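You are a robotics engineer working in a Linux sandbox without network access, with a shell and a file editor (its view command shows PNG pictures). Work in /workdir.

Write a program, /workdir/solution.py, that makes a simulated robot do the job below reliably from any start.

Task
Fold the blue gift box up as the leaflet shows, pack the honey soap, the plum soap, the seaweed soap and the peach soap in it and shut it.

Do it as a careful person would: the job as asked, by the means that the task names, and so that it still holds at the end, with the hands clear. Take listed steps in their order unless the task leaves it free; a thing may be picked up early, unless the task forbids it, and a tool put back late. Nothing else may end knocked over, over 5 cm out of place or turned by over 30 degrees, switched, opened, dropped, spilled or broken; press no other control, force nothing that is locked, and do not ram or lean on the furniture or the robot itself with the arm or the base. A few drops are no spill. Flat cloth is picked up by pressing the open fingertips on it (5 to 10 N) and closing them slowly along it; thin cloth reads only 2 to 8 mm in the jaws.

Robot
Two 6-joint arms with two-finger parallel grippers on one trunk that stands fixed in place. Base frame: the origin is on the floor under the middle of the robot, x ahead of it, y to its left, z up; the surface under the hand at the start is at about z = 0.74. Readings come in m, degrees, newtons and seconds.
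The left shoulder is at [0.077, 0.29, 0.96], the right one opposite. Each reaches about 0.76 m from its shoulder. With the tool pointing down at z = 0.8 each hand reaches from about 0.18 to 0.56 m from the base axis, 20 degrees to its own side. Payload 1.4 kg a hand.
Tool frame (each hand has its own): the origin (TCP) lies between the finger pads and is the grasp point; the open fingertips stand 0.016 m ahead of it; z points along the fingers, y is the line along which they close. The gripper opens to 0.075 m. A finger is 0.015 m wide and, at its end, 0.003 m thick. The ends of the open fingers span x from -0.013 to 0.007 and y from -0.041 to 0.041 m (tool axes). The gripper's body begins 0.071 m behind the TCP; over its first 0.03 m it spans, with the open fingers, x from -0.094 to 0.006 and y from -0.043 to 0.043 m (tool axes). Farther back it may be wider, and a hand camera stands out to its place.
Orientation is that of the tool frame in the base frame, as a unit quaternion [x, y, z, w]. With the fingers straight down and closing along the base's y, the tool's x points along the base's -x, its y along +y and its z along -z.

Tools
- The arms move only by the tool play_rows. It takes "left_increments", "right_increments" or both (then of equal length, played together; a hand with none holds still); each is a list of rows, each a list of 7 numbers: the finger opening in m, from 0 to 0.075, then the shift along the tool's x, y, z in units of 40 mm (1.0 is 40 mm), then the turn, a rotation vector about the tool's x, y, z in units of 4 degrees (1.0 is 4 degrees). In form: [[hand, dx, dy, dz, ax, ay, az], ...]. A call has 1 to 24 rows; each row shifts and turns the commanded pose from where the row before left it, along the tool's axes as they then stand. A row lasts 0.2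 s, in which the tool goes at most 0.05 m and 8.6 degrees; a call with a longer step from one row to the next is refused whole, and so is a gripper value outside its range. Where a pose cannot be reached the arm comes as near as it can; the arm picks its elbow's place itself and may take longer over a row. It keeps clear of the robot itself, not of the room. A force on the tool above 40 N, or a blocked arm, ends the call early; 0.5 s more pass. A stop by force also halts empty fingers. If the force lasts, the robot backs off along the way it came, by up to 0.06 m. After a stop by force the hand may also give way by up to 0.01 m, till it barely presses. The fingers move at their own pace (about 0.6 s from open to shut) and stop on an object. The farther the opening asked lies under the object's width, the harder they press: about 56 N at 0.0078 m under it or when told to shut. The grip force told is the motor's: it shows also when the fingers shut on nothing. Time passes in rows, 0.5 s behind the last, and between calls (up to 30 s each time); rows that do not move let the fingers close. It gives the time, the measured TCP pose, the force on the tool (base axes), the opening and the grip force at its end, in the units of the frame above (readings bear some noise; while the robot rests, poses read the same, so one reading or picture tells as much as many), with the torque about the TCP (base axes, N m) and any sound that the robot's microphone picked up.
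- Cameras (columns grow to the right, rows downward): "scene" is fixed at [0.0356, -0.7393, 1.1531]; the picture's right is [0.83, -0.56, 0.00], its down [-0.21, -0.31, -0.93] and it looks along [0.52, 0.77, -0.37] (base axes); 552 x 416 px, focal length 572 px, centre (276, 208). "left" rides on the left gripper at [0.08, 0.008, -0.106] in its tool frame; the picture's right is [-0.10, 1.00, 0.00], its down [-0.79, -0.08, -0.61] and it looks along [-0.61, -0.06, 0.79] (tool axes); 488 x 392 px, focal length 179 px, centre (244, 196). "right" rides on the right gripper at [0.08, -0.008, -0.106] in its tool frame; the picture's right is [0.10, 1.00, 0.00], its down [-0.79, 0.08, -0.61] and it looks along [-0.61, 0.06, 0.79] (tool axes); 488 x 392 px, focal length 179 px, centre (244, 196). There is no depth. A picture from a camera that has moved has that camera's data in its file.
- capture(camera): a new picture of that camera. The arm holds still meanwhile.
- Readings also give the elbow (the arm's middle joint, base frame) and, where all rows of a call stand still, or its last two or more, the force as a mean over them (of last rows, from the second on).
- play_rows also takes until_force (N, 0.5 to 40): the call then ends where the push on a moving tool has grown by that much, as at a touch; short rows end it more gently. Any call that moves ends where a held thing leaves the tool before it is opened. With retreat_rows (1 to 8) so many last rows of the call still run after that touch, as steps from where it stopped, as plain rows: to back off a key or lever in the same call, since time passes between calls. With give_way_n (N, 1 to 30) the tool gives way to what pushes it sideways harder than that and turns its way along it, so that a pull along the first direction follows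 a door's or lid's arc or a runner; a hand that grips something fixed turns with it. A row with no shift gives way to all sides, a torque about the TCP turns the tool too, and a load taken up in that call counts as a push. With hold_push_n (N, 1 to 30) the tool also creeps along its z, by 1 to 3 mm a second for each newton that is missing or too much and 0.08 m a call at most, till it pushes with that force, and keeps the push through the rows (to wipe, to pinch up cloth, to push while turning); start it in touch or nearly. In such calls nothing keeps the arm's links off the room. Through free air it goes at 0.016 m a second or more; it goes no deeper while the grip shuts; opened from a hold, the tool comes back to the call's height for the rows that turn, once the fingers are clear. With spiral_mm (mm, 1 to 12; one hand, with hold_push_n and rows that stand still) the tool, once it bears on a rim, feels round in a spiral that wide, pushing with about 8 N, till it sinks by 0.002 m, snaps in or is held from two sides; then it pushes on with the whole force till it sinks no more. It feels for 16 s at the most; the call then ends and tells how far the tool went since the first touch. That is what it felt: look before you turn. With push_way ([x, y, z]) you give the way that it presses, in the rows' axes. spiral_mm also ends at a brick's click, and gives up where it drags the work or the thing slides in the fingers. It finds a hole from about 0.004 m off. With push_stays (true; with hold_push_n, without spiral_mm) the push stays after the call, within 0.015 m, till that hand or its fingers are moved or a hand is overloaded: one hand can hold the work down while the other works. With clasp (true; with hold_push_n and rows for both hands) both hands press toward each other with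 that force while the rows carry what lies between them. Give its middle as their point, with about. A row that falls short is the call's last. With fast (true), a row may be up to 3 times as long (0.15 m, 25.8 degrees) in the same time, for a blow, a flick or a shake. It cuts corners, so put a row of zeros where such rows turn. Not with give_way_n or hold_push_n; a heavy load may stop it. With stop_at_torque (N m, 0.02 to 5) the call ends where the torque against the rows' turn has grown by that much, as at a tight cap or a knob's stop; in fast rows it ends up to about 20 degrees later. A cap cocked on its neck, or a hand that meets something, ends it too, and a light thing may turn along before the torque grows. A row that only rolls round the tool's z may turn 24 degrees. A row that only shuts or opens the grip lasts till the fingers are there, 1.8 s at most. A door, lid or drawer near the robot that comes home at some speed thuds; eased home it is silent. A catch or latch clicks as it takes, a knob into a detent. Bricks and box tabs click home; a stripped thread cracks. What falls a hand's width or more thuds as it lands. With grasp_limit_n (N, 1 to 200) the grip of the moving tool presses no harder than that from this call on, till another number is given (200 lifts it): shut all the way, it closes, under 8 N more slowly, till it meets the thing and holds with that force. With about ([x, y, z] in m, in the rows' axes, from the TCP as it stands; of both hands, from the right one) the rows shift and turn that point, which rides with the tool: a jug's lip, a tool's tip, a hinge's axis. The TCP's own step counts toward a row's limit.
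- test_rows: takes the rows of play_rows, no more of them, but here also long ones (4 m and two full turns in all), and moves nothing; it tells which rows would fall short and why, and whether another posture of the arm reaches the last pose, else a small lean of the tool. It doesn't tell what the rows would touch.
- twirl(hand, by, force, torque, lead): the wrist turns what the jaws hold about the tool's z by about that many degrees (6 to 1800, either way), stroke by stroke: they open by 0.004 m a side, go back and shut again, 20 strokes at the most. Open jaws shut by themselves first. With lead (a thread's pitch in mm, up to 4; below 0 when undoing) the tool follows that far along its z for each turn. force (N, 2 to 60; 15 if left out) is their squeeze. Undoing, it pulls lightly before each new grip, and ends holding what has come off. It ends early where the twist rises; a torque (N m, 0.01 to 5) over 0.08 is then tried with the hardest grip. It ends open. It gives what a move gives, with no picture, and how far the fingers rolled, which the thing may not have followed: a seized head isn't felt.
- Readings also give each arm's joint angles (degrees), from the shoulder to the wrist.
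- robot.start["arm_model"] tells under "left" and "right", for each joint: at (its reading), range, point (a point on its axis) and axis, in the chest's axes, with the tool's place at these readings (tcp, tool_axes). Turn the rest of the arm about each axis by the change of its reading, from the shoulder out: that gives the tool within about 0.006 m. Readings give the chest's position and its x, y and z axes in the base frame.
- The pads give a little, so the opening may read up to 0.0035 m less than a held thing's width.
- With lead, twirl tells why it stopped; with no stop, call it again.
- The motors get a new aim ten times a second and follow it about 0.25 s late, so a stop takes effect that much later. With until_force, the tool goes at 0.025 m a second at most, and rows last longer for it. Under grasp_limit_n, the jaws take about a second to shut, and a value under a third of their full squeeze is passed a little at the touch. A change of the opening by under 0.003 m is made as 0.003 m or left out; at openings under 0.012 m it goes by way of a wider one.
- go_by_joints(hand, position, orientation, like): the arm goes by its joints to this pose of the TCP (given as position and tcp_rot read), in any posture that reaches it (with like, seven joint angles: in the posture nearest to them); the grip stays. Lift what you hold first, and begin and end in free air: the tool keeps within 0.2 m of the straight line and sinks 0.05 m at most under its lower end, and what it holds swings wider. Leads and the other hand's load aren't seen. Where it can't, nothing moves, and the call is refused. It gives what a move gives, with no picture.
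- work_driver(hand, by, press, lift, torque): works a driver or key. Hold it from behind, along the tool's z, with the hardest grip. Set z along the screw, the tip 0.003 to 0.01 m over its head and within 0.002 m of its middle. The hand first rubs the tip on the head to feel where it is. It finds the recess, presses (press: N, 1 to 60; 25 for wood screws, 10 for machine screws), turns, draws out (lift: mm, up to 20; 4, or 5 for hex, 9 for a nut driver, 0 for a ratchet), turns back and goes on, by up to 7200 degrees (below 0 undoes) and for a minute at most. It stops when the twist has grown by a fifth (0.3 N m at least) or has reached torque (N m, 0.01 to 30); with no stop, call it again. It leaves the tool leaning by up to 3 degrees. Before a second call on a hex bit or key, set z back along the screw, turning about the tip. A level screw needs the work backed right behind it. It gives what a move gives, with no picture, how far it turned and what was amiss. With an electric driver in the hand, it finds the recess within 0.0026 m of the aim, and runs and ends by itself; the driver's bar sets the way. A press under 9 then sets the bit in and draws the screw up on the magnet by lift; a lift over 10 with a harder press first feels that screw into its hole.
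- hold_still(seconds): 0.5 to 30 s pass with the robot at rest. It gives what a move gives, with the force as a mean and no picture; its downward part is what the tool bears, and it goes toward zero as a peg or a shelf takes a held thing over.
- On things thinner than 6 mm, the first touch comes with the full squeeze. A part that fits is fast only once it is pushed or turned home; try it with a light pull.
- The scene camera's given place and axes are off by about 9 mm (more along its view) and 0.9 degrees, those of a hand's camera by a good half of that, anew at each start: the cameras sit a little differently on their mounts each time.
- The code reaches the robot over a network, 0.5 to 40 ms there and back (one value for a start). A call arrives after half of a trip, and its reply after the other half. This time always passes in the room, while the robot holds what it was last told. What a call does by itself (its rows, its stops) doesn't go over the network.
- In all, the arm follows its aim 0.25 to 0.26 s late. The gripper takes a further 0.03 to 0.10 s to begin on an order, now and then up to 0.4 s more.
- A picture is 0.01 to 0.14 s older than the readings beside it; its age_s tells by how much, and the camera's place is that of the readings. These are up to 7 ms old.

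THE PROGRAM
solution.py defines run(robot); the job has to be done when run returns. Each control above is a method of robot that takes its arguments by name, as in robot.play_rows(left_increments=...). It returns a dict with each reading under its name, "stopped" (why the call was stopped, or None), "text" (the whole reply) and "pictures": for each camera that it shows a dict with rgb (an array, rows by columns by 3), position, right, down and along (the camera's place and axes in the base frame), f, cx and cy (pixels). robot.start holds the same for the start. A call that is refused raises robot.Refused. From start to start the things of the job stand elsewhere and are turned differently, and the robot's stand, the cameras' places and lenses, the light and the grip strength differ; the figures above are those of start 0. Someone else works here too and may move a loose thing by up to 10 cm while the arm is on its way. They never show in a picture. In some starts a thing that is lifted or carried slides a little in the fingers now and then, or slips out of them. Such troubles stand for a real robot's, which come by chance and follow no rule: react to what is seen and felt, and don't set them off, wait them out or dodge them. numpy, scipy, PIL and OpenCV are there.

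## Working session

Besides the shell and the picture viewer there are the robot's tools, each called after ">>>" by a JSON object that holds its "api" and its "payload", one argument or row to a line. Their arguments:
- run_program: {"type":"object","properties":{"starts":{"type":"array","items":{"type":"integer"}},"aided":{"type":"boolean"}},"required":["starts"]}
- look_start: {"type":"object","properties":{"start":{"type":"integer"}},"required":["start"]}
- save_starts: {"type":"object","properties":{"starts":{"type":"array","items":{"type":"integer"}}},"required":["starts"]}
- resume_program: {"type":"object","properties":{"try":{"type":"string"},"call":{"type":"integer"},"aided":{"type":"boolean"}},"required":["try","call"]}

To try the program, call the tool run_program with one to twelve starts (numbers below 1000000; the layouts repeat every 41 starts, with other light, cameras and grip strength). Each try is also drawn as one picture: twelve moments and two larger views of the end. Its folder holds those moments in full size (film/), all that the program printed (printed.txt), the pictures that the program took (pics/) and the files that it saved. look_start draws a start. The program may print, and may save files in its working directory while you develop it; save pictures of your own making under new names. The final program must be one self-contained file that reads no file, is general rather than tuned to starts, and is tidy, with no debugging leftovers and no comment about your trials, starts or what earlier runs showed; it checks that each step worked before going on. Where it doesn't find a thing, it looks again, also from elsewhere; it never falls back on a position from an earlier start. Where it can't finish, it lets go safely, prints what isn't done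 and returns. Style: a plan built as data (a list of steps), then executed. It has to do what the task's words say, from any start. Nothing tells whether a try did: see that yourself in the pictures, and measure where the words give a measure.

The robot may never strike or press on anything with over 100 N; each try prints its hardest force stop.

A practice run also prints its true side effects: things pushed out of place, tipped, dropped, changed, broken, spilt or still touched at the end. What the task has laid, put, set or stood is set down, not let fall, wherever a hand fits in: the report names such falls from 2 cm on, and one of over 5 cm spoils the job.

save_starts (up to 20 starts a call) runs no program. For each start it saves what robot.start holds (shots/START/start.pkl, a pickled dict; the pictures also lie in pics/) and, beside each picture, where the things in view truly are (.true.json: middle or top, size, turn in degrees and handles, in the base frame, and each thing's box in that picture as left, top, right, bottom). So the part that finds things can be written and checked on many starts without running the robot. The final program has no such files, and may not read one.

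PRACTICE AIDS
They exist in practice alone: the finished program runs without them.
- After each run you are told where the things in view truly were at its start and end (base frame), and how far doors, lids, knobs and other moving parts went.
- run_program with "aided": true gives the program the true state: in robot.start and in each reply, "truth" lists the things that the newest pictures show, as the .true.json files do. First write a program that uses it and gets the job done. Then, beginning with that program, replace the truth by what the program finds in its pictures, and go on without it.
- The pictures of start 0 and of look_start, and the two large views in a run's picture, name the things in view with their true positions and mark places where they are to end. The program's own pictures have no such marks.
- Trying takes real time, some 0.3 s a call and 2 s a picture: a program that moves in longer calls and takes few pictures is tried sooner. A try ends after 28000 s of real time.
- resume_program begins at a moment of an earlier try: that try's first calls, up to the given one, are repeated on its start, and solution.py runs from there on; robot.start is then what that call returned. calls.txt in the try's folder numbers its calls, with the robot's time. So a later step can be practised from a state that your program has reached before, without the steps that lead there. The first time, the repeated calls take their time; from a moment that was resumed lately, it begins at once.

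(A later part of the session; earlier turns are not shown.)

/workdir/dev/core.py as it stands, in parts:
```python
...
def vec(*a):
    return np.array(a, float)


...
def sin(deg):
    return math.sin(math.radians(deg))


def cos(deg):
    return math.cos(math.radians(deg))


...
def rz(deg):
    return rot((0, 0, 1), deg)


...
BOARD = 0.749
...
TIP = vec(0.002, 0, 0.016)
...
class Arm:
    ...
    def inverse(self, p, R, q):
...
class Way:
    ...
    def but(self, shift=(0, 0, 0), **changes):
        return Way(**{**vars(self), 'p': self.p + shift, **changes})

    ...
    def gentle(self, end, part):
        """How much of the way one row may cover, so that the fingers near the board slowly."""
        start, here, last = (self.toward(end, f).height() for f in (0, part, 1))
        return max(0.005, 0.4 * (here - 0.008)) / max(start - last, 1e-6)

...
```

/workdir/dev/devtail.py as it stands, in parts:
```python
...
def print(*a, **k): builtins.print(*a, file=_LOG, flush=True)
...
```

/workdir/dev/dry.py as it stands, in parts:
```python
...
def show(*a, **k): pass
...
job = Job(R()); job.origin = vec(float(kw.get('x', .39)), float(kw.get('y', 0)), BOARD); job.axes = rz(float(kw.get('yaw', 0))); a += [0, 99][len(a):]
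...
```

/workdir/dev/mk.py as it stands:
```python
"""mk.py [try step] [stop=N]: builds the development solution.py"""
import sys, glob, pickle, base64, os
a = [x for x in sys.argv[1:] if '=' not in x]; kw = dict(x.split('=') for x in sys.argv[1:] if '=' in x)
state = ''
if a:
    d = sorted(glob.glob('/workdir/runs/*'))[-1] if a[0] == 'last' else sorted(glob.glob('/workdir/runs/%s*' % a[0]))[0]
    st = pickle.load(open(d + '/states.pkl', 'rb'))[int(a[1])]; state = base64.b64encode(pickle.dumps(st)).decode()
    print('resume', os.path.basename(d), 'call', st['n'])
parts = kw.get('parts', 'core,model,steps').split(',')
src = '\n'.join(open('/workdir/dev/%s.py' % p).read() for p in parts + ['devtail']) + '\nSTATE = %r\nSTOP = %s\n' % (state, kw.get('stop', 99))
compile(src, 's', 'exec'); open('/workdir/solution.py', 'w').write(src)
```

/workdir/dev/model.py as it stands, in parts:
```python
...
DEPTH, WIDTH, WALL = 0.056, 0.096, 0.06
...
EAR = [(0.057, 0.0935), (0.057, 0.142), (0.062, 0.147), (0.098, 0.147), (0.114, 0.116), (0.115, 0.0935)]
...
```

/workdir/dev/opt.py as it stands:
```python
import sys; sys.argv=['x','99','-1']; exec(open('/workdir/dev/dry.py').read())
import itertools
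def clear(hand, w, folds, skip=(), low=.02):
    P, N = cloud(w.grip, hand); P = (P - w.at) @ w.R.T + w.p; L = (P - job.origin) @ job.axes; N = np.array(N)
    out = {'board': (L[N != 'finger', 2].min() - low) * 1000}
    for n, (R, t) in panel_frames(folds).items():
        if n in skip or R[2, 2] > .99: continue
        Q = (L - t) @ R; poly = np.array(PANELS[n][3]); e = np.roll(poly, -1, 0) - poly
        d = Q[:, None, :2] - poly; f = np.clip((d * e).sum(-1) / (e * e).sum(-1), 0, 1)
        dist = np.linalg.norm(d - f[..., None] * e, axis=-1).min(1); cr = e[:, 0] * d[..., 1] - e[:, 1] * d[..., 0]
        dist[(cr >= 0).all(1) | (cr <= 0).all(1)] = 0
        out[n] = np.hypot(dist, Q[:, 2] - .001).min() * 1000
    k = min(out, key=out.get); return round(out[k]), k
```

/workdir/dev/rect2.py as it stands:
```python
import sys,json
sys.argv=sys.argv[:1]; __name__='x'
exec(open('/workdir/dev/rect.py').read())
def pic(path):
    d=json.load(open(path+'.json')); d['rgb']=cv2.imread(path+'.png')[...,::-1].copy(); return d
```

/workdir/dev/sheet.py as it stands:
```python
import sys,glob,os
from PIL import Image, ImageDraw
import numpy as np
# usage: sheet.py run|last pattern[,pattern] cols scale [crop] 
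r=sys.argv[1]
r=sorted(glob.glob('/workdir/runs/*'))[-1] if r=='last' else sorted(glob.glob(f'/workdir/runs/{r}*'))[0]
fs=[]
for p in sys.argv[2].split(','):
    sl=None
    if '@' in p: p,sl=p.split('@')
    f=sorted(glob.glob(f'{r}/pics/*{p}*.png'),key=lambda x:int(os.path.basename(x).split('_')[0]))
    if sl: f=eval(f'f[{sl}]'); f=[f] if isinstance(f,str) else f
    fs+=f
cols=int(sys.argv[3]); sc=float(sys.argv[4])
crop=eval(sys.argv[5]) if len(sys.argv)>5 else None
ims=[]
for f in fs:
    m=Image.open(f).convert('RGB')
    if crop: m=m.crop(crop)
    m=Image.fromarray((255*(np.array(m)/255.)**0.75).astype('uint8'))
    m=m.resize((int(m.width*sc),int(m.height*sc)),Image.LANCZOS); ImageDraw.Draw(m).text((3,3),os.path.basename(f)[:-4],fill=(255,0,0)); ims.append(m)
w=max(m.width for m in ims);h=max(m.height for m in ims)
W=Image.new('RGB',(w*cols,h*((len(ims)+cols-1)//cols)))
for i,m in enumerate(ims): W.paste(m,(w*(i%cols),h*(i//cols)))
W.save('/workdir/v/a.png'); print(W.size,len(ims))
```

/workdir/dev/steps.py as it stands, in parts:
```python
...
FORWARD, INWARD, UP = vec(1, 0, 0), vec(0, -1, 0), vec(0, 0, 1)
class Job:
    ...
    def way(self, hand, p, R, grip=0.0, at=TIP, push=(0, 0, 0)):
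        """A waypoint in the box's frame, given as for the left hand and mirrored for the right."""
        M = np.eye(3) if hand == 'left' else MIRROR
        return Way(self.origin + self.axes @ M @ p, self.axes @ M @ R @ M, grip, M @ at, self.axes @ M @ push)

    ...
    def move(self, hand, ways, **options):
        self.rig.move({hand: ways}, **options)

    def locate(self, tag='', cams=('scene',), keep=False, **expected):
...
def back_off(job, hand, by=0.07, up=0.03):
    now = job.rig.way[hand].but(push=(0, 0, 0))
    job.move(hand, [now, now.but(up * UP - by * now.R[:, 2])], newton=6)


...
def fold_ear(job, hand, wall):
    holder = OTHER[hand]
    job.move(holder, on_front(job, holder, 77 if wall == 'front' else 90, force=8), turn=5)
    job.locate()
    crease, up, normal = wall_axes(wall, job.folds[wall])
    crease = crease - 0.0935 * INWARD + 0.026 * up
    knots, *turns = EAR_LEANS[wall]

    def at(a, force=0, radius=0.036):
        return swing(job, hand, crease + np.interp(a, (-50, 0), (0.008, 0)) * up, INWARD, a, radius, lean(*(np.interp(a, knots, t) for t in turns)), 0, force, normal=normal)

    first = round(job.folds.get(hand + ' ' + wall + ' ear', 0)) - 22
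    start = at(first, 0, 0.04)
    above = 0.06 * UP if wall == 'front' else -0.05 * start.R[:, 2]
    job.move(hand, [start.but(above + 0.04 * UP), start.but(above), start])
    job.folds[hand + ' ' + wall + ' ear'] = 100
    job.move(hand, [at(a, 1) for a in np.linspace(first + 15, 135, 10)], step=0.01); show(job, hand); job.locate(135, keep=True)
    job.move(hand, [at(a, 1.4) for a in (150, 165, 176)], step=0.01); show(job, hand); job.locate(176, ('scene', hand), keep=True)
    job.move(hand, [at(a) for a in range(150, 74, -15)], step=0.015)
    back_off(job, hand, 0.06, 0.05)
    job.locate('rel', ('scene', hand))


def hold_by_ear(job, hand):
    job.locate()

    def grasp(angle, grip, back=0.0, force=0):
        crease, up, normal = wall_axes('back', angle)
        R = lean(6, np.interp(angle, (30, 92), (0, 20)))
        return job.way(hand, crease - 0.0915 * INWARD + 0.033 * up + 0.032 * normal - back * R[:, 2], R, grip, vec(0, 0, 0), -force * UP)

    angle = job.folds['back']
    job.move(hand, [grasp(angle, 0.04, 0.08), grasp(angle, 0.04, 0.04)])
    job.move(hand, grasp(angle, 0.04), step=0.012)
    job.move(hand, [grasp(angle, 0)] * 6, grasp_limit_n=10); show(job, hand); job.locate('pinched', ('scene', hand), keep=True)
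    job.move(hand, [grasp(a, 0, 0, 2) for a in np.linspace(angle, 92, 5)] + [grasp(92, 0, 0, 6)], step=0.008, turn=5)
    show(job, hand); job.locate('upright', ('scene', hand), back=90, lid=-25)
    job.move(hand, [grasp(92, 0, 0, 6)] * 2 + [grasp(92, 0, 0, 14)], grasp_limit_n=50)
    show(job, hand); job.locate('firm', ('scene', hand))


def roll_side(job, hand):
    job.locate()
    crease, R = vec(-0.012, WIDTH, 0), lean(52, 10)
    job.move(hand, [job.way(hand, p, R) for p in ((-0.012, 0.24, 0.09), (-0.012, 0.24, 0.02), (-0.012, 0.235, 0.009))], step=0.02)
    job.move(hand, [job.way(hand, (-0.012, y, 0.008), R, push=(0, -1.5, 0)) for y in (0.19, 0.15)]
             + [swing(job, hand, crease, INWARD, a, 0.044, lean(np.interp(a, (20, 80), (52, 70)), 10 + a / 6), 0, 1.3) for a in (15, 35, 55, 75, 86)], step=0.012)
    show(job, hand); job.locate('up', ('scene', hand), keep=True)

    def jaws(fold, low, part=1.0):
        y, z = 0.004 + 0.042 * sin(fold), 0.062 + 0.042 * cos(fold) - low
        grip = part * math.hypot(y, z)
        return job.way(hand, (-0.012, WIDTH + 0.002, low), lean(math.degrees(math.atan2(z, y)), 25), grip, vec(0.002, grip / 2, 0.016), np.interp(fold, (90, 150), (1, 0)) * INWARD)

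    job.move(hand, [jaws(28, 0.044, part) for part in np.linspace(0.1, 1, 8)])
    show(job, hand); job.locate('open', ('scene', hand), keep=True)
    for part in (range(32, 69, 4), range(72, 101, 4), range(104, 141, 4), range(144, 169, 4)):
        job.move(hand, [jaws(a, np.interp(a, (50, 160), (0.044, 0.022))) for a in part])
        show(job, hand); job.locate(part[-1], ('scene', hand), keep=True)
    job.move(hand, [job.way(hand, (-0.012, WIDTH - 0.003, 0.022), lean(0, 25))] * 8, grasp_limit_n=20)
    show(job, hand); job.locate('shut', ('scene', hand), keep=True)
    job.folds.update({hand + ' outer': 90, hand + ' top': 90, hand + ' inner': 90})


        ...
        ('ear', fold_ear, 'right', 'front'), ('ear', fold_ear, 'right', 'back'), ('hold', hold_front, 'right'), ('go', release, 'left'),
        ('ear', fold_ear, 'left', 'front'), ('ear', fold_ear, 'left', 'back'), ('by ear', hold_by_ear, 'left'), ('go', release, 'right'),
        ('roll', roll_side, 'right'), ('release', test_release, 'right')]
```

>>> {"api": "resume_program", "payload": {
  "try": "040_start23",
  "call": 147,
  "aided": true
}}

```text
start 23: the program ran to its end; ended at 289 s after 11 calls; force stops 1, the hardest at 47 N; side effects: gift box front is still touched; gift box right front ear is still touched; picture: runs/042_start23/film.png
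truly, at the start (base frame, m): blue gift box middle [0.444, -0.01, 0.75], turned -90.0 degrees; honey soap middle [0.576, 0.369, 0.758], turned -109.0 degrees; blue gift box inside top [0.448, -0.01, 0.751], turned -90.0 degrees; plum soap middle [0.37, -0.324, 0.758], turned -51.0 degrees; seaweed soap middle [0.493, 0.327, 0.758], turned 129.0 degrees; peach soap middle [0.5, -0.272, 0.758], turned 41.0 degrees; blue gift box right front ear middle [0.36, -0.128, 0.75], turned to -0.0 degrees (shut 90.0, open 0.0); blue gift box front wall middle [0.358, -0.01, 0.75], turned to 0.0 degrees (shut 90.0, open 0.0); blue gift box right outer wall middle [0.444, -0.136, 0.75], turned to 0.0 degrees (shut 90.0, open 0.0); blue gift box right wall top middle [0.444, -0.168, 0.75], turned to -0.0 degrees (shut 90.0, open 0.0); blue gift box left front ear middle [0.36, 0.108, 0.75], turned to -0.0 degrees (shut 90.0, open 0.0); blue gift box right inner wall middle [0.444, -0.2, 0.75], turned to -0.0 degrees (shut 90.0, open 0.0); blue gift box left outer wall middle [0.444, 0.116, 0.75], turned to 0.0 degrees (shut 90.0, open 0.0); blue gift box right back ear middle [0.528, -0.128, 0.75], turned to 0.0 degrees (shut 90.0, open 0.0); blue gift box back wall middle [0.53, -0.01, 0.75], turned to -0.0 degrees (shut 90.0, open 0.0); gift box work board middle [0.528, -0.01, 0.744], turned -90.0 degrees
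truly, at the end (base frame, m): blue gift box middle [0.404, -0.015, 0.753], turned -86.0 degrees; honey soap middle [0.576, 0.369, 0.758], turned -109.0 degrees; blue gift box inside top [0.408, -0.015, 0.754], turned -86.0 degrees; plum soap middle [0.37, -0.324, 0.758], turned -51.0 degrees; seaweed soap middle [0.493, 0.327, 0.758], turned 129.0 degrees; peach soap middle [0.5, -0.272, 0.758], turned 41.0 degrees; blue gift box right front ear middle [0.333, -0.132, 0.778], turned to -42.3 degrees (shut 90.0, open 0.0); blue gift box front wall middle [0.34, -0.02, 0.784], turned to 71.5 degrees (shut 90.0, open 0.0); blue gift box left front ear middle [0.319, 0.093, 0.778], turned to -34.6 degrees (shut 90.0, open 0.0); blue gift box left outer wall middle [0.395, 0.111, 0.752], turned to 0.3 degrees (shut 90.0, open 0.0); blue gift box right outer wall middle [0.413, -0.141, 0.753], turned to 0.1 degrees (shut 90.0, open 0.0); blue gift box right wall top middle [0.416, -0.173, 0.754], turned to 1.1 degrees (shut 90.0, open 0.0); blue gift box right inner wall middle [0.418, -0.203, 0.765], turned to 20.2 degrees (shut 90.0, open 0.0); blue gift box back wall middle [0.481, -0.009, 0.771], turned to 46.6 degrees (shut 90.0, open 0.0); blue gift box left inner wall middle [0.391, 0.172, 0.764], turned to 23.7 degrees (shut 90.0, open 0.0); blue gift box left back ear middle [0.472, 0.108, 0.77], turned to 0.1 degrees (shut 90.0, open 0.0)
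truly, parts that move: blue gift box right front ear turns from 90 (shut) to 0 (open) degrees: -0 at the start, -42.3 to -0 on the way, -42.3 at the end; blue gift box front wall turns from 90 (shut) to 0 (open) degrees: 0 at the start, 0 to 88.9 on the way, 71.5 at the end; blue gift box right outer wall turns from 90 (shut) to 0 (open) degrees: 0 at the start, 0 to 0.1 on the way, 0.1 at the end; blue gift box right wall top turns from 90 (shut) to 0 (open) degrees: -0 at the start, -0 to 1.1 on the way, 1.1 at the end; blue gift box left front ear turns from 90 (shut) to 0 (open) degrees: -0 at the start, -39 to -0 on the way, -34.6 at the end; blue gift box right inner wall turns from 90 (shut) to 0 (open) degrees: -0 at the start, -0 to 20.2 on the way, 20.2 at the end; blue gift box left outer wall turns from 90 (shut) to 0 (open) degrees: 0 at the start, 0 to 0.3 on the way, 0.3 at the end; blue gift box right back ear turns from 90 (shut) to 0 (open) degrees: 0 at the start, 0 to 0.1 on the way, 0.1 at the end
```

```bash
cd /workdir && dev/log
```

```text
STEP 10 go #147
STEP 11 hold #148
  #149  bw=48 fw=89 lfe=-39 liw=24 rfe=-39 riw=20 rlw=28 rwt=1 [0.401, -0.014, 0.75] -86.0 
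 t286  l [-57.  54.  44.] err [-0.  3. -3.] F [-0.3  0.1 -7. ] g1.9
STEP 12 ear #152
  #154  bw=47 fw=72 lfe=-37 liw=24 rfe=-41 riw=20 rlw=28 rwt=1 [0.403, -0.015, 0.752] -86.0 2
   NOTE 155 stops so far: 1, the hardest at 47 N
   NOTE 155 stopped in row 7 (right hand): the force on the tool passed its limit at 47 N (the readings are from after the stop); the commanded pose is now the me
FAILED Trouble('a move ended early: stopped in row 7 (right hand): the force on the tool passed its limit at 47 N (the readings are from after the stop); the commanded pose is now the measured one')
[('fold_ear', 'job.move(hand, [start.but(above + 0.04 * UP), start.but(above), start]'), ('move', 'self.rig.move({hand: ways}, **options)')]
  #158 end bw=47 fw=72 lfe=-35 liw=24 rfe=-42 riw=20 rlw=28 rwt=1 [0.404, -0.015, 0.753] -86.0 2
```

```bash
cd /workdir && ls runs/042_start23/pics | tail -8 | tr '\n' ' '; python3 - <<'E'
exec(open('/workdir/dev/rect2.py').read())
import glob
f=sorted(glob.glob('/workdir/runs/042_start23/pics/*_right.png'))[-1][:-4]
p=pic(f)
C=np.array([p['right'],p['down'],p['along']]).T
Ct=np.array([[0.10,1.0,0],[-0.79,0.08,-0.61],[-0.61,0.06,0.79]]).T
R=C@np.linalg.inv(Ct); t=np.array(p['position'])-R@vec(.08,-.008,-.106); print('tcp',t,'tip',t+R@TIP,'z',R[:,2], 'local',(t+R@TIP-vec(.403,-.015,.749))@rz(4))
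from PIL import Image
a=Image.open(f+'.png').resize((732,588),Image.LANCZOS); b=Image.open(sorted(glob.glob('/workdir/runs/042_start23/pics/*_scene.png'))[-1]).crop((130,120,350,330)).resize((616,588),Image.LANCZOS)
o=Image.new('RGB',(1348,588)); o.paste(a,(0,0)); o.paste(b,(732,0)); o.save('v/a.png')
E
```

```text
192_scene.json 192_scene.png 194_scene.json 194_scene.png 195_left.json 195_left.png 196_right.json 196_right.png tcp [ 0.3051488  -0.13866312  0.81404316] tip [ 0.31154367 -0.1334671   0.80014839] z [ 0.37077849  0.43671365 -0.82196702] local [-0.09949739 -0.11179885  0.05114839]
```

View /workdir/v/a.png

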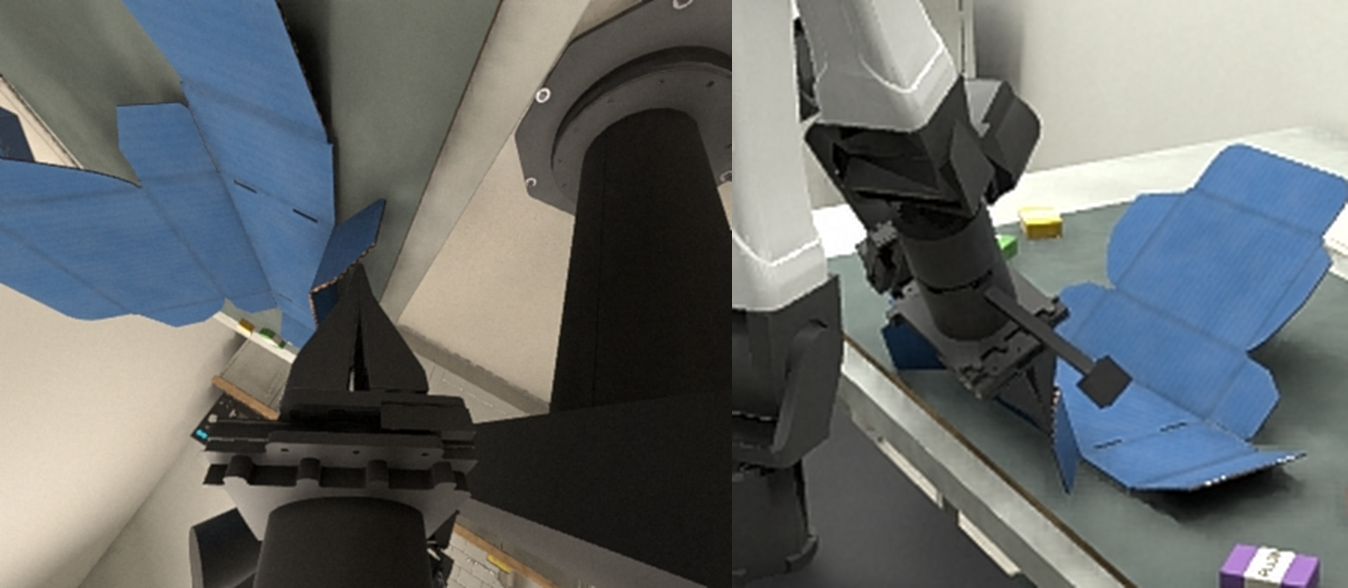

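```bash
cd /workdir
python3 - <<'E'
s=open('dev/core.py').read()
s=s.replace("return max(0.005, 0.4 * (here - 0.008)) / max(start - last, 1e-6)","return np.interp(here, (0.02, 0.04, 0.085, 0.13), (0.005, 0.011, 0.012, 0.04)) / max(start - last, 1e-6)")
s=s.replace("so that the fingers near the board slowly","so that the fingers come down slowly on the box and the board")
open('dev/core.py','w').write(s)
s=open('dev/steps.py').read()
s=s.replace("0)) - 22\n","0)) - 28\n").replace("above = 0.06 * UP if wall","above = 0.055 * up if wall").replace("start.but(above + 0.04 * UP)","start.but(above + 0.02 * UP)")
open('dev/steps.py','w').write(s)
E
python3 dev/dry.py 12 13 | tail -12; python3 dev/mk.py 040_start23 10
```

```text
12 ear
    fold_ear 246 {'l finger/front': 0}
    fold_ear 260 {'r finger/right front ear': 0}
    fold_ear 261 {'r finger/right front ear': 0, 'r finger/front': 0}
    fold_ear 262 {'r finger/front': 0, 'r finger/right front ear': 0}
    back_off 44 {'r finger/right front ear': 5}
13 ear
    fold_ear 246 {'l finger/front': 0}
    fold_ear 258 {'r finger/right back ear': 2, 'r low palm': 23}
    fold_ear 260 {'r low palm': 25, 'r finger/right back ear': 0}
    fold_ear 261 {'r finger/right back ear': 0}
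    fold_ear 262 {'r finger/right back ear': 0}
resume 040_start23 call 147
```

>>> {"api": "resume_program", "payload": {
  "try": "040_start23",
  "call": 147,
  "aided": true
}}

```text
start 23: the program ran to its end; ended at 394 s after 102 calls; force stops 0; side effects: gift box left back ear is still touched; gift box right inner is still touched; picture: runs/043_start23/film.png
truly, at the start (base frame, m): blue gift box middle [0.444, -0.01, 0.75], turned -90.0 degrees; honey soap middle [0.576, 0.369, 0.758], turned -109.0 degrees; blue gift box inside top [0.448, -0.01, 0.751], turned -90.0 degrees; plum soap middle [0.37, -0.324, 0.758], turned -51.0 degrees; seaweed soap middle [0.493, 0.327, 0.758], turned 129.0 degrees; peach soap middle [0.5, -0.272, 0.758], turned 41.0 degrees; blue gift box right front ear middle [0.36, -0.128, 0.75], turned to -0.0 degrees (shut 90.0, open 0.0); blue gift box front wall middle [0.358, -0.01, 0.75], turned to 0.0 degrees (shut 90.0, open 0.0); blue gift box right outer wall middle [0.444, -0.136, 0.75], turned to 0.0 degrees (shut 90.0, open 0.0); blue gift box right wall top middle [0.444, -0.168, 0.75], turned to -0.0 degrees (shut 90.0, open 0.0); blue gift box left front ear middle [0.36, 0.108, 0.75], turned to -0.0 degrees (shut 90.0, open 0.0); blue gift box right inner wall middle [0.444, -0.2, 0.75], turned to -0.0 degrees (shut 90.0, open 0.0); blue gift box left outer wall middle [0.444, 0.116, 0.75], turned to 0.0 degrees (shut 90.0, open 0.0); blue gift box right back ear middle [0.528, -0.128, 0.75], turned to 0.0 degrees (shut 90.0, open 0.0); blue gift box back wall middle [0.53, -0.01, 0.75], turned to -0.0 degrees (shut 90.0, open 0.0); gift box work board middle [0.528, -0.01, 0.744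], turned -90.0 degrees
truly, at the end (base frame, m): blue gift box middle [0.395, 0.006, 0.761], turned -97.0 degrees; honey soap middle [0.576, 0.369, 0.758], turned -109.0 degrees; blue gift box inside top [0.399, 0.005, 0.762], turned -97.0 degrees; plum soap middle [0.37, -0.324, 0.758], turned -51.0 degrees; seaweed soap middle [0.493, 0.327, 0.758], turned 129.0 degrees; peach soap middle [0.5, -0.272, 0.758], turned 41.0 degrees; blue gift box left back ear middle [0.454, 0.093, 0.787], turned to 98.3 degrees (shut 90.0, open 0.0); blue gift box right inner wall middle [0.383, -0.098, 0.863], turned to 22.3 degrees (shut 90.0, open 0.0); blue gift box right wall top middle [0.382, -0.104, 0.832], turned to 3.5 degrees (shut 90.0, open 0.0); blue gift box left outer wall middle [0.409, 0.13, 0.75], turned to 6.5 degrees (shut 90.0, open 0.0); blue gift box left front ear middle [0.374, 0.105, 0.779], turned to 90.5 degrees (shut 90.0, open 0.0); blue gift box right outer wall middle [0.383, -0.096, 0.801], turned to 69.8 degrees (shut 90.0, open 0.0); blue gift box left wall top middle [0.413, 0.162, 0.75], turned to -0.2 degrees (shut 90.0, open 0.0); blue gift box back wall middle [0.466, 0.001, 0.786], turned to 60.3 degrees (shut 90.0, open 0.0); blue gift box left lid wing middle [0.523, 0.112, 0.848], turned to 0.1 degrees (shut 90.0, open 0.0); blue gift box right front ear middle [0.353, -0.079, 0.799], turned to 91.1 degrees (shut 90.0, open 0.0)
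truly, parts that move: blue gift box right front ear turns from 90 (shut) to 0 (open) degrees: -0 at the start, -41.7 to 172 on the way, 91.1 at the end; blue gift box front wall turns from 90 (shut) to 0 (open) degrees: 0 at the start, 0 to 90.3 on the way, 89.8 at the end; blue gift box right outer wall turns from 90 (shut) to 0 (open) degrees: 0 at the start, 0 to 90.9 on the way, 69.8 at the end; blue gift box right wall top turns from 90 (shut) to 0 (open) degrees: -0 at the start, -0 to 8.2 on the way, 3.5 at the end; blue gift box left front ear turns from 90 (shut) to 0 (open) degrees: -0 at the start, -40.8 to 172 on the way, 90.5 at the end; blue gift box right inner wall turns from 90 (shut) to 0 (open) degrees: -0 at the start, -0 to 30.2 on the way, 22.3 at the end; blue gift box left outer wall turns from 90 (shut) to 0 (open) degrees: 0 at the start, 0 to 14 on the way, 6.5 at the end; blue gift box right back ear turns from 90 (shut) to 0 (open) degrees: 0 at the start, 0 to 171.7 on the way, 91.4 at the end
```

```bash
cd /workdir && dev/log
```

```text
STEP 10 go #147
STEP 11 hold #148
  #149  bw=48 fw=89 lfe=-39 liw=24 rfe=-39 riw=20 rlw=28 rwt=1 [0.401, -0.014, 0.75] -86.0 
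 t286  l [-57.  54.  44.] err [-1.  2. -2.] F [-0.2  0.1 -7.3] g1.9
STEP 12 ear #152
  #154  bw=47 fw=73 lfe=-36 liw=24 rfe=-42 riw=20 rlw=28 rwt=1 [0.402, -0.016, 0.752] -86.0 2
 t294  r [-39. -68.  32.] err [-2. -1.  1.] F [-0.3  1.  -1.4] g0.0
  #157 135 bw=47 fw=73 lfe=-41 liw=24 rfe=149 riw=20 rlw=28 row=2 rwt=1 [0.41, -0.007, 0.753] -84.0 2
 t295  r [-61. -58.  26.] err [12. -2.  3.] F [-2.6  0.8 -1.4] g0.0
  #160 176 bw=47 fw=73 lfe=-40 liw=24 rfe=172 riw=20 rlw=28 row=2 rwt=1 [0.41, -0.008, 0.752] -84.0 1
  #164 rel bw=47 fw=73 lfe=-40 liw=24 rfe=91 riw=20 rlw=28 row=2 rwt=1 [0.409, -0.008, 0.752] -84.0 1
STEP 13 ear #164
  #166  bw=46 fw=86 lfe=-39 liw=24 rfe=91 riw=20 rlw=28 rwt=1 [0.41, -0.008, 0.75] -84.0 
 t309  r [ 55. -68.  36.] err [-1. -2.  1.] F [ 1.5  1.4 -1.8] g0.0
  #169 135 bw=42 fw=85 lfe=-39 liw=24 rbe=136 rfe=91 riw=20 rlw=53 rwt=1 [0.41, -0.008, 0.75] -84.0 
 t310  r [ 72. -58.  21.] err [-1. -2.  1.] F [ 1.9  0.7 -2.3] g0.0
  #172 176 bw=31 fw=85 lfe=-39 liw=24 rbe=172 rfe=91 riw=20 rlw=53 rwt=1 [0.41, -0.008, 0.75] -84.0 
  #176 rel bw=34 fw=85 lfe=-39 liw=24 rbe=88 rfe=91 riw=20 rlw=53 rwt=1 [0.41, -0.008, 0.75] -84.0 
STEP 14 hold #176
  #177  bw=34 fw=85 lfe=-39 liw=24 rbe=88 rfe=91 riw=20 rlw=53 rwt=1 [0.41, -0.008, 0.75] -84.0 
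 t322  r [-60. -54.  44.] err [-1. -2. -1.] F [ 0.7  0.5 -8.2] g1.5
STEP 15 go #180
STEP 16 ear #182
  #184  bw=34 fw=79 lfe=-39 liw=24 rbe=88 rfe=91 riw=20 rlw=53 rwt=1 [0.41, -0.008, 0.751] -84.0 1
 t333  l [-36.  68.  30.] err [-3. -1.  0.] F [-0.5 -0.1 -0.1] g0.0
  #187 135 bw=34 fw=78 lfe=152 liw=24 rbe=88 rfe=91 riw=20 rlw=53 rwt=1 [0.412, -0.009, 0.75] -85.0 
 t334  l [-59.  58.  26.] err [5. 4. 1.] F [-2.  -1.  -1.2] g0.0
  #190 176 bw=34 fw=78 lfe=172 liw=24 rbe=88 rfe=91 riw=20 rlw=53 rwt=1 [0.412, -0.009, 0.75] -85.0 
  #194 rel bw=34 fw=78 lfe=91 liw=24 rbe=88 rfe=91 riw=20 rlw=53 rwt=1 [0.412, -0.009, 0.75] -85.0 
STEP 17 ear #194
  #196  bw=34 fw=90 lfe=91 liw=24 rbe=88 rfe=91 riw=20 rlw=53 rwt=1 [0.412, -0.009, 0.75] -85.0 
 t348  l [63. 68. 36.] err [-1.  0. -0.] F [ 0.3 -0.5 -0.6] g0.0
  #199 135 bw=42 fw=90 lbe=138 lfe=91 liw=24 rbe=88 rfe=91 riw=20 rlw=53 rwt=1 [0.413, -0.009, 0.75] -85.0 
 t349  l [76. 58. 17.] err [ 1.  3. -0.] F [ 0.2 -0.1 -0.8] g0.0
  #202 176 bw=37 fw=90 lbe=170 lfe=91 liw=24 rbe=88 rfe=91 riw=20 rlw=53 rwt=1 [0.413, -0.009, 0.75] -85.0 
  #206 rel bw=37 fw=90 lbe=87 lfe=91 liw=24 rbe=88 rfe=91 riw=20 rlw=53 rwt=1 [0.413, -0.009, 0.75] -85.0 
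STEP 18 by ear #206
  #207  bw=37 fw=90 lbe=87 lfe=91 liw=24 rbe=88 rfe=91 riw=20 rlw=53 rwt=1 [0.413, -0.009, 0.75] -85.0 
 t362  l [63. 92. 45.] err [-1.  6. -1.] F [-0.1 -1.   0.1] g1.9
  #212 pinched bw=36 fw=90 lbe=84 lfe=91 liw=24 rbe=88 rfe=91 riw=20 rlw=53 rwt=1 [0.413, -0.009, 0.75] -86.0 
 t364  l [23. 92. 32.] err [21.  8.  6.] F [-3.4 -2.  -5.4] g1.9
  #215 upright bw=59 fw=90 lbe=86 lfe=91 liw=24 rbe=88 rfe=91 riw=20 rlw=53 rwt=1 [0.413, -0.009, 0.75] -86.0 
 t366  l [23. 92. 32.] err [19. 11.  5.] F [ -2.7  -2.1 -13.6] g1.1
  #218 firm bw=59 fw=90 lbe=85 lfe=91 liw=24 rbe=88 rfe=91 riw=20 rlw=53 rwt=1 [0.413, -0.009, 0.75] -86.0 
STEP 19 go #218
STEP 20 roll #220
  #221  bw=59 fw=90 lbe=84 lfe=91 liw=24 rbe=88 rfe=91 riw=20 rlw=53 rwt=1 [0.414, -0.01, 0.75] -85.0 
 t378  r [-12. -99.  44.] err [-0. -3. -1.] F [0.6 3.4 0.1] g0.0
  #225 up bw=59 fw=90 lbe=92 lfe=91 liw=24 low=5 rbe=87 rfe=91 riw=21 rlw=53 row=58 rwt=2 [0.405, -0.004, 0.767] -91.0 11
 t380  r [-12. -98.  44.] err [-1. -1. -2.] F [0.2 1.4 0.1] g60.3
  #228 open bw=62 fw=90 lbe=108 lfe=90 liw=24 low=13 rbe=87 rfe=91 riw=16 rlw=53 row=83 [0.384, 0.013, 0.771] -104.0 12
 t382  r [-12. -98.  40.] err [ -8. -14.  -6.] F [ 2.4  5.8 -3.4] g57.0
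  #231 68 bw=62 fw=90 lbe=111 lfe=90 liw=24 low=14 rbe=90 rfe=91 riw=16 rlw=53 row=90 [0.38, 0.018, 0.773] -107.0 14
 t384  r [-12. -98.  34.] err [  1. -23.  -2.] F [ 1.7  6.2 -4.8] g50.0
  #234 100 bw=61 fw=90 lbe=104 lfe=90 liw=24 low=9 rbe=90 rfe=91 riw=16 rlw=53 row=90 [0.387, 0.011, 0.765] -102.0 9
 t387  r [-12. -98.  26.] err [  8. -17.   7.] F [ 0.3  3.3 -4.2] g32.9
  #237 140 bw=60 fw=90 lbe=98 lfe=90 liw=24 low=6 rbe=91 rfe=104 riw=16 rlw=53 row=91 rwt=6 [0.394, 0.005, 0.761] -97.0 6
 t389  r [-12. -98.  22.] err [  5. -14.  10.] F [ 1.4  2.2 -5.7] g14.4
  #240 168 bw=60 fw=90 lbe=97 lfe=90 liw=24 low=6 rbe=91 rfe=101 riw=18 rlw=53 row=91 rwt=8 [0.395, 0.005, 0.759] -96.0 5
 t391  r [-12. -93.  22.] err [ 4. -4.  3.] F [-0.1  0.8 -1.3] g0.0
  #243 shut bw=60 fw=90 lbe=96 lfe=90 liw=24 low=6 rbe=91 rfe=98 riw=30 rlw=53 row=91 rwt=8 [0.396, 0.004, 0.759] -96.0 5
STEP 21 release #243
 t393  r [-12. -93.  22.] err [  1. -18.   1.] F [ 0.6  3.1 -2.5] g29.6
  #246 released bw=60 fw=90 lbe=96 lfe=90 liw=24 low=5 rbe=91 rfe=112 riw=22 rlw=53 row=91 rwt=6 [0.396, 0.005, 0.758] -96.0 5
  #249 away bw=60 fw=90 lbe=98 lfe=90 liw=24 low=6 rbe=91 rfe=91 riw=22 rlw=53 row=70 rwt=4 [0.395, 0.006, 0.761] -97.0 6
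```

```bash
cd /workdir
python3 dev/sheet.py last "scene@-13:" 5 1.5 "(150,110,390,330)"
```

```text
(1800, 990) 13
```

View /workdir/v/a.png

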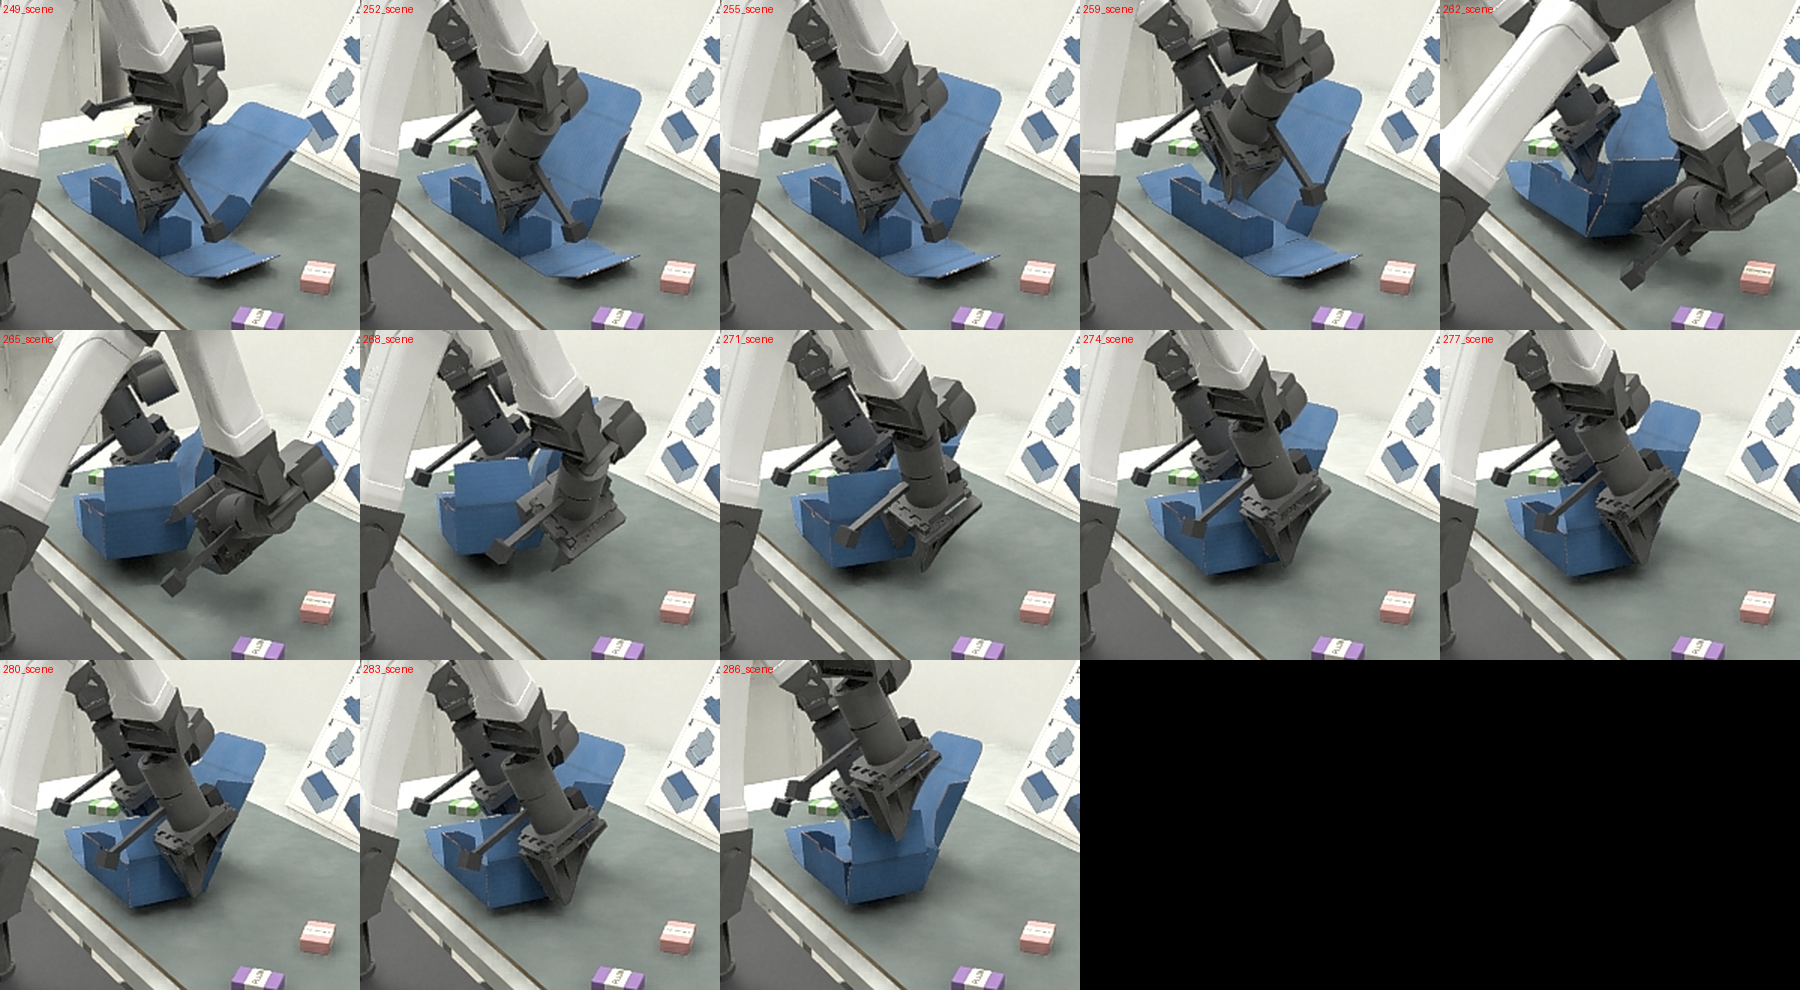

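```bash
cd /workdir && python3 - <<'E'
s=open('dev/steps.py').read()
a=s.index('def hold_by_ear'); b=s.index('def roll_side')
s=s[:a]+'''def on_lid(job, hand, wall, lid, grip=0.0, back=0.0, push=(0, 0, 0)):
    """Jaws on the lid from its side. The working point lies on the lid's crease."""
    slope = vec(cos(lid), 0, sin(lid))
    z, x = cos(28) * INWARD - sin(28) * slope, -sin(28) * INWARD - cos(28) * slope
    R = np.array([x, np.cross(z, x), z]).T
    at = (0.045 * INWARD - 0.062 * slope) @ R
    return job.way(hand, vec(DEPTH + WALL * cos(wall), 0.038, WALL * sin(wall)) - back * z, R, grip, at, push)


def hold_lid(job, hand):
    job.locate()
    wall = job.folds['back']
    lid = wall + job.folds.get('lid', 0)
    job.move(hand, [on_lid(job, hand, wall, lid, 0.04, 0.1).but(0.04 * UP), on_lid(job, hand, wall, lid, 0.04, 0.085)])
    job.move(hand, on_lid(job, hand, wall, lid, 0.04), step=0.015)
    job.move(hand, [on_lid(job, hand, wall, lid)] * 5, grasp_limit_n=50); show(job, hand); job.locate('pinched', ('scene', hand), keep=True)
    job.move(hand, [on_lid(job, hand, a, np.interp(a, (wall, 80), (lid, 47)), push=(-1.5 * sin(a), 0, 1.5 * cos(a))) for a in np.linspace(wall, 90, 6)]
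             + [on_lid(job, hand, 90, 47, push=(-4, 0, -11))], step=0.008, turn=5)
    show(job, hand); job.locate('upright', ('scene', hand), back=90, lid=-43)


'''+s[b:]
s=s.replace("('by ear', hold_by_ear, 'left')","('lid', hold_lid, 'left')").replace("    job.folds[hand + ' ' + wall + ' ear'] = 100\n","    job.folds[hand + ' ' + wall + ' ear'] = 91\n    job.folds['back'] = 36\n")
s=s.replace("    job.folds['back'] = 36\n","").replace("    back_off(job, hand, 0.06, 0.05)\n    job.locate('rel', ('scene', hand))","    back_off(job, hand, 0.06, 0.05)\n    job.locate('rel', ('scene', hand), back=36)")
open('dev/steps.py','w').write(s)
E
python3 dev/dry.py 18 21 x=.41| tail -22; python3 dev/mk.py 043_start23 18
```

```text
   stroke -5 [0, 0, 0] 2
   stroke 18 [0, 0] 1
   stroke -5 [0, 0, 0] 2
   stroke 18 [0, 0] 1
   stroke -5 [0, 0, 0] 2
   stroke 18 [0, 0] 1
18 lid
    hold_lid 280 {'l IK': -103, 'l J4': 0}
    hold_lid 281 {'l IK': -84, 'l J4': 0}
    hold_lid 282 {'l IK': -65, 'l J4': 0, 'l finger/lid': 1, 'l finger/tuck': 1, 'l finger/left wing': 1}
    hold_lid 283 {'l IK': -65, 'l J4': 0, 'l finger/lid': 0, 'l finger/tuck': 1, 'l finger/left wing': 0}
19 go
    release 236 {'r finger/front': 0}
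20 roll
    roll_side 291 {'r low palm': 25}
    roll_side 292 {'r low palm': 24, 'r finger/right inner': 0, 'r palm/right inner': 6, 'r low cam': 20}
    roll_side 301 {'r low cam': 22}
    roll_side 304 {'r finger/right front ear': 7}
    roll_side 304 {'r finger/right front ear': 1}
    roll_side 306 {'r finger/right front ear': 0}
21 release
resume 043_start23 call 206
```

```bash
cd /workdir && cat > /tmp/t.py <<'E'
exec(open('/workdir/dev/opt.py').read())
arm=job.rig.arm['left']; print(arm.range.tolist())
def best(w):
    out=None
    for q0 in ([30,15,90,70,90,30],[10,40,80,20,40,90],[10,40,80,20,40,-60],[10,40,80,100,140,90],[10,40,80,100,140,-60],[0,40,90,100,40,0]):
        q,e=arm.inverse(w.p-w.R@w.at,w.R,np.array(q0,float)); m=np.minimum(q-arm.range[:,0],arm.range[:,1]-q).min()
        c=(round(e*1000),-round(m))
        if out is None or c<out[0]: out=(c,q.round())
    return out
for x in (.37,.41):
  job.origin=vec(x,0,BOARD)
  for s in (1,-1):
    for al in (-15,0,15,30,50,70):
        r=[]
        for wall,lid in ((36,36),(90,47),(90,65)):
            slope=vec(cos(lid),0,sin(lid)); z=cos(al)*INWARD-sin(al)*slope; X=s*(-sin(al)*INWARD-cos(al)*slope); R=np.array([X,np.cross(z,X),z]).T
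            w=job.way('left',vec(DEPTH+WALL*cos(wall),.083,WALL*sin(wall))+.062*slope,R,0,vec(0,0,0))
            c,q=best(w); r.append((c,q[3:].tolist(),clear('left',w,{'back':wall,'lid':lid-wall,'left inner':24,'front':90},('lid','left wing','tuck'))[0]))
        print(x,s,al,r)
E
python3 /tmp/t.py
```

```text
[[-148.0, 173.0], [-88.0, 118.0], [2.0, 175.0], [-88.0, 88.0], [2.0, 178.0], [-118.0, 118.0]]
0.37 1 -15 [((54, 0), [-88.0, 20.0, 80.0], -41), ((128, 0), [-88.0, 20.0, 76.0], -23), ((196, 0), [-88.0, 18.0, 70.0], -29)]
0.37 1 0 [((0, -4), [-65.0, 6.0, 54.0], -24), ((0, -5), [-74.0, 7.0, 43.0], -2), ((0, -5), [-76.0, 7.0, 25.0], -3)]
0.37 1 15 [((14, 0), [88.0, 10.0, -47.0], -8), ((0, -9), [65.0, 11.0, -57.0], 19), ((0, -12), [34.0, 14.0, -54.0], 23)]
0.37 1 30 [((48, 0), [88.0, 21.0, -54.0], 12), ((61, 0), [88.0, 24.0, -69.0], 43), ((0, -25), [60.0, 27.0, -65.0], 53)]
0.37 1 50 [((96, -2), [86.0, 36.0, -58.0], 40), ((67, 0), [88.0, 40.0, -67.0], 61), ((0, -8), [80.0, 45.0, -67.0], 61)]
0.37 1 70 [((146, 0), [88.0, 52.0, -68.0], 52), ((102, 0), [88.0, 56.0, -67.0], 65), ((63, 0), [88.0, 62.0, -66.0], 64)]
0.37 -1 -15 [((153, 0), [-88.0, 23.0, -105.0], -55), ((278, 0), [88.0, 2.0, 18.0], -32), ((273, 0), [88.0, 2.0, 7.0], -29)]
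0.37 -1 0 [((24, 0), [-86.0, 7.0, -118.0], -42), ((93, 0), [-88.0, 8.0, -118.0], -15), ((174, 0), [-88.0, 8.0, -118.0], -9)]
0.37 -1 15 [((2, 0), [88.0, 11.0, 107.0], -29), ((0, -5), [55.0, 12.0, 113.0], 0), ((0, -2), [28.0, 14.0, 116.0], 11)]
0.37 -1 30 [((67, 0), [88.0, 24.0, 104.0], -13), ((0, -7), [81.0, 26.0, 101.0], 20), ((0, -14), [53.0, 28.0, 104.0], 35)]
0.37 -1 50 [((99, 0), [88.0, 41.0, 106.0], 10), ((82, 0), [88.0, 44.0, 100.0], 49), ((0, -15), [71.0, 46.0, 103.0], 50)]
0.37 -1 70 [((144, 0), [88.0, 58.0, 105.0], 34), ((131, 0), [88.0, 60.0, 103.0], 59), ((0, -1), [87.0, 64.0, 105.0], 59)]
0.41 1 -15 [((17, 0), [-88.0, 19.0, 81.0], -41), ((93, 0), [-88.0, 19.0, 77.0], -23), ((160, 0), [-88.0, 18.0, 72.0], -29)]
0.41 1 0 [((0, -3), [-55.0, 5.0, 54.0], -24), ((0, -4), [-66.0, 6.0, 43.0], -2), ((0, -4), [-69.0, 6.0, 25.0], -3)]
0.41 1 15 [((28, 0), [72.0, 9.0, -28.0], -8), ((0, -4), [84.0, 11.0, -60.0], 19), ((0, -12), [45.0, 14.0, -57.0], 23)]
0.41 1 30 [((67, 0), [88.0, 20.0, -47.0], 12), ((37, 0), [88.0, 24.0, -64.0], 43), ((0, -16), [72.0, 27.0, -67.0], 53)]
0.41 1 50 [((112, -7), [81.0, 36.0, -60.0], 40), ((76, 0), [88.0, 40.0, -65.0], 61), ((25, 0), [88.0, 45.0, -68.0], 61)]
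0.41 1 70 [((146, -6), [82.0, 52.0, -64.0], 52), ((129, 0), [88.0, 55.0, -68.0], 65), ((57, 0), [88.0, 62.0, -66.0], 64)]
0.41 -1 -15 [((96, 0), [-88.0, 23.0, -104.0], -55), ((156, 0), [88.0, 2.0, 51.0], -32), ((200, 0), [88.0, 2.0, 28.0], -29)]
0.41 -1 0 [((24, 0), [-77.0, 6.0, -118.0], -42), ((58, 0), [-88.0, 7.0, -118.0], -15), ((133, 0), [-88.0, 7.0, -118.0], -9)]
0.41 -1 15 [((15, 0), [88.0, 11.0, 116.0], -29), ((0, -7), [67.0, 12.0, 111.0], 0), ((0, -4), [39.0, 14.0, 114.0], 11)]
0.41 -1 30 [((70, 0), [88.0, 23.0, 114.0], -13), ((31, 0), [88.0, 26.0, 100.0], 20), ((0, -15), [63.0, 28.0, 103.0], 35)]
0.41 -1 50 [((101, 0), [88.0, 40.0, 110.0], 10), ((94, 0), [88.0, 44.0, 102.0], 49), ((0, -7), [81.0, 47.0, 101.0], 50)]
0.41 -1 70 [((139, -4), [84.0, 56.0, 110.0], 34), ((97, 0), [88.0, 60.0, 106.0], 59), ((84, 0), [88.0, 65.0, 104.0], 59)]
```

```bash
cd /workdir && cat > /tmp/t.py <<'E'
exec(open('/workdir/dev/opt.py').read())
arm=job.rig.arm['left']
def best(w):
    out=None
    for q0 in ([30,15,90,70,90,30],[10,40,80,20,40,-60]):
        q,e=arm.inverse(w.p-w.R@w.at,w.R,np.array(q0,float)); m=np.minimum(q-arm.range[:,0],arm.range[:,1]-q).min()
        c=round(m) if e<1e-3 else -round(e*1000)
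        if out is None or c>out: out=c
    return out
for roll in (62,68,75):
  for al in (22,28,35):
    r=[]
    for x,y,yaw in ((.37,0,0),(.41,0,0),(.41,-.02,6),(.41,.03,-6),(.39,.06,0),(.39,-.05,0)):
        job.origin=vec(x,y,BOARD); job.axes=rz(yaw); rr=[]
        for wall,lid,back in ((36,36,.085),(36,36,0),(90,roll,0)):
            slope=vec(cos(roll),0,sin(roll)); z=cos(al)*INWARD-sin(al)*slope; X=(-sin(al)*INWARD-cos(al)*slope); R=np.array([X,np.cross(z,X),z]).T
            w=job.way('left',vec(DEPTH+WALL*cos(wall),.083,WALL*sin(wall))+.05*vec(cos(lid),0,sin(lid))-back*z,R,0,vec(0,0,0))
            rr.append(best(w))
            if x==.37 and wall==36 and not back: cl=clear('left',w,{'back':wall,'lid':lid-wall,'left inner':24,'front':90},('lid','left wing','tuck','back'))
        r.append(rr)
    print(roll,al,cl,r)
E
python3 /tmp/t.py
```

```text
62 22 (-15, 'board') [[-39, 17, 17], [-35, -12, 17], [-15, 18, 18], [-62, -34, -71], [-77, -14, 8], [-15, 18, 18]]
62 28 (-3, 'board') [[-47, 9, 23], [-44, -20, 16], [-22, 21, 23], [-68, -39, -62], [-87, -32, 6], [-28, -6, 23]]
62 35 (11, 'board') [[-63, -6, 20], [-49, -29, 6], [-36, -9, 28], [-76, -46, -45], [-81, -43, 2], [-32, -18, 23]]
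68 22 (-15, 'board') [[-47, 18, 18], [-33, -2, 18], [12, 19, 20], [-61, -25, 2], [-55, -15, 18], [-3, 19, 20]]
68 28 (-3, 'board') [[-58, 24, 24], [-37, -10, 24], [-10, 24, 25], [-54, -29, -3], [-51, -27, 16], [-11, 24, 24]]
68 35 (12, 'board') [[-32, 15, 30], [-35, -17, 20], [-17, 20, 31], [-59, -34, -25], [-73, -12, 14], [-22, -6, 30]]
75 22 (-15, 'board') [[8, 19, 20], [-9, 19, 20], [19, 21, 22], [-48, -15, 16], [-92, 16, 19], [19, 21, 22]]
75 28 (-2, 'board') [[7, 25, 25], [-16, 20, 25], [21, 26, 27], [-55, -18, 15], [-47, 14, 25], [12, 26, 27]]
75 35 (14, 'board') [[3, 30, 32], [-29, -2, 32], [12, 32, 33], [-55, -21, 13], [-37, 11, 26], [-2, 29, 33]]
```

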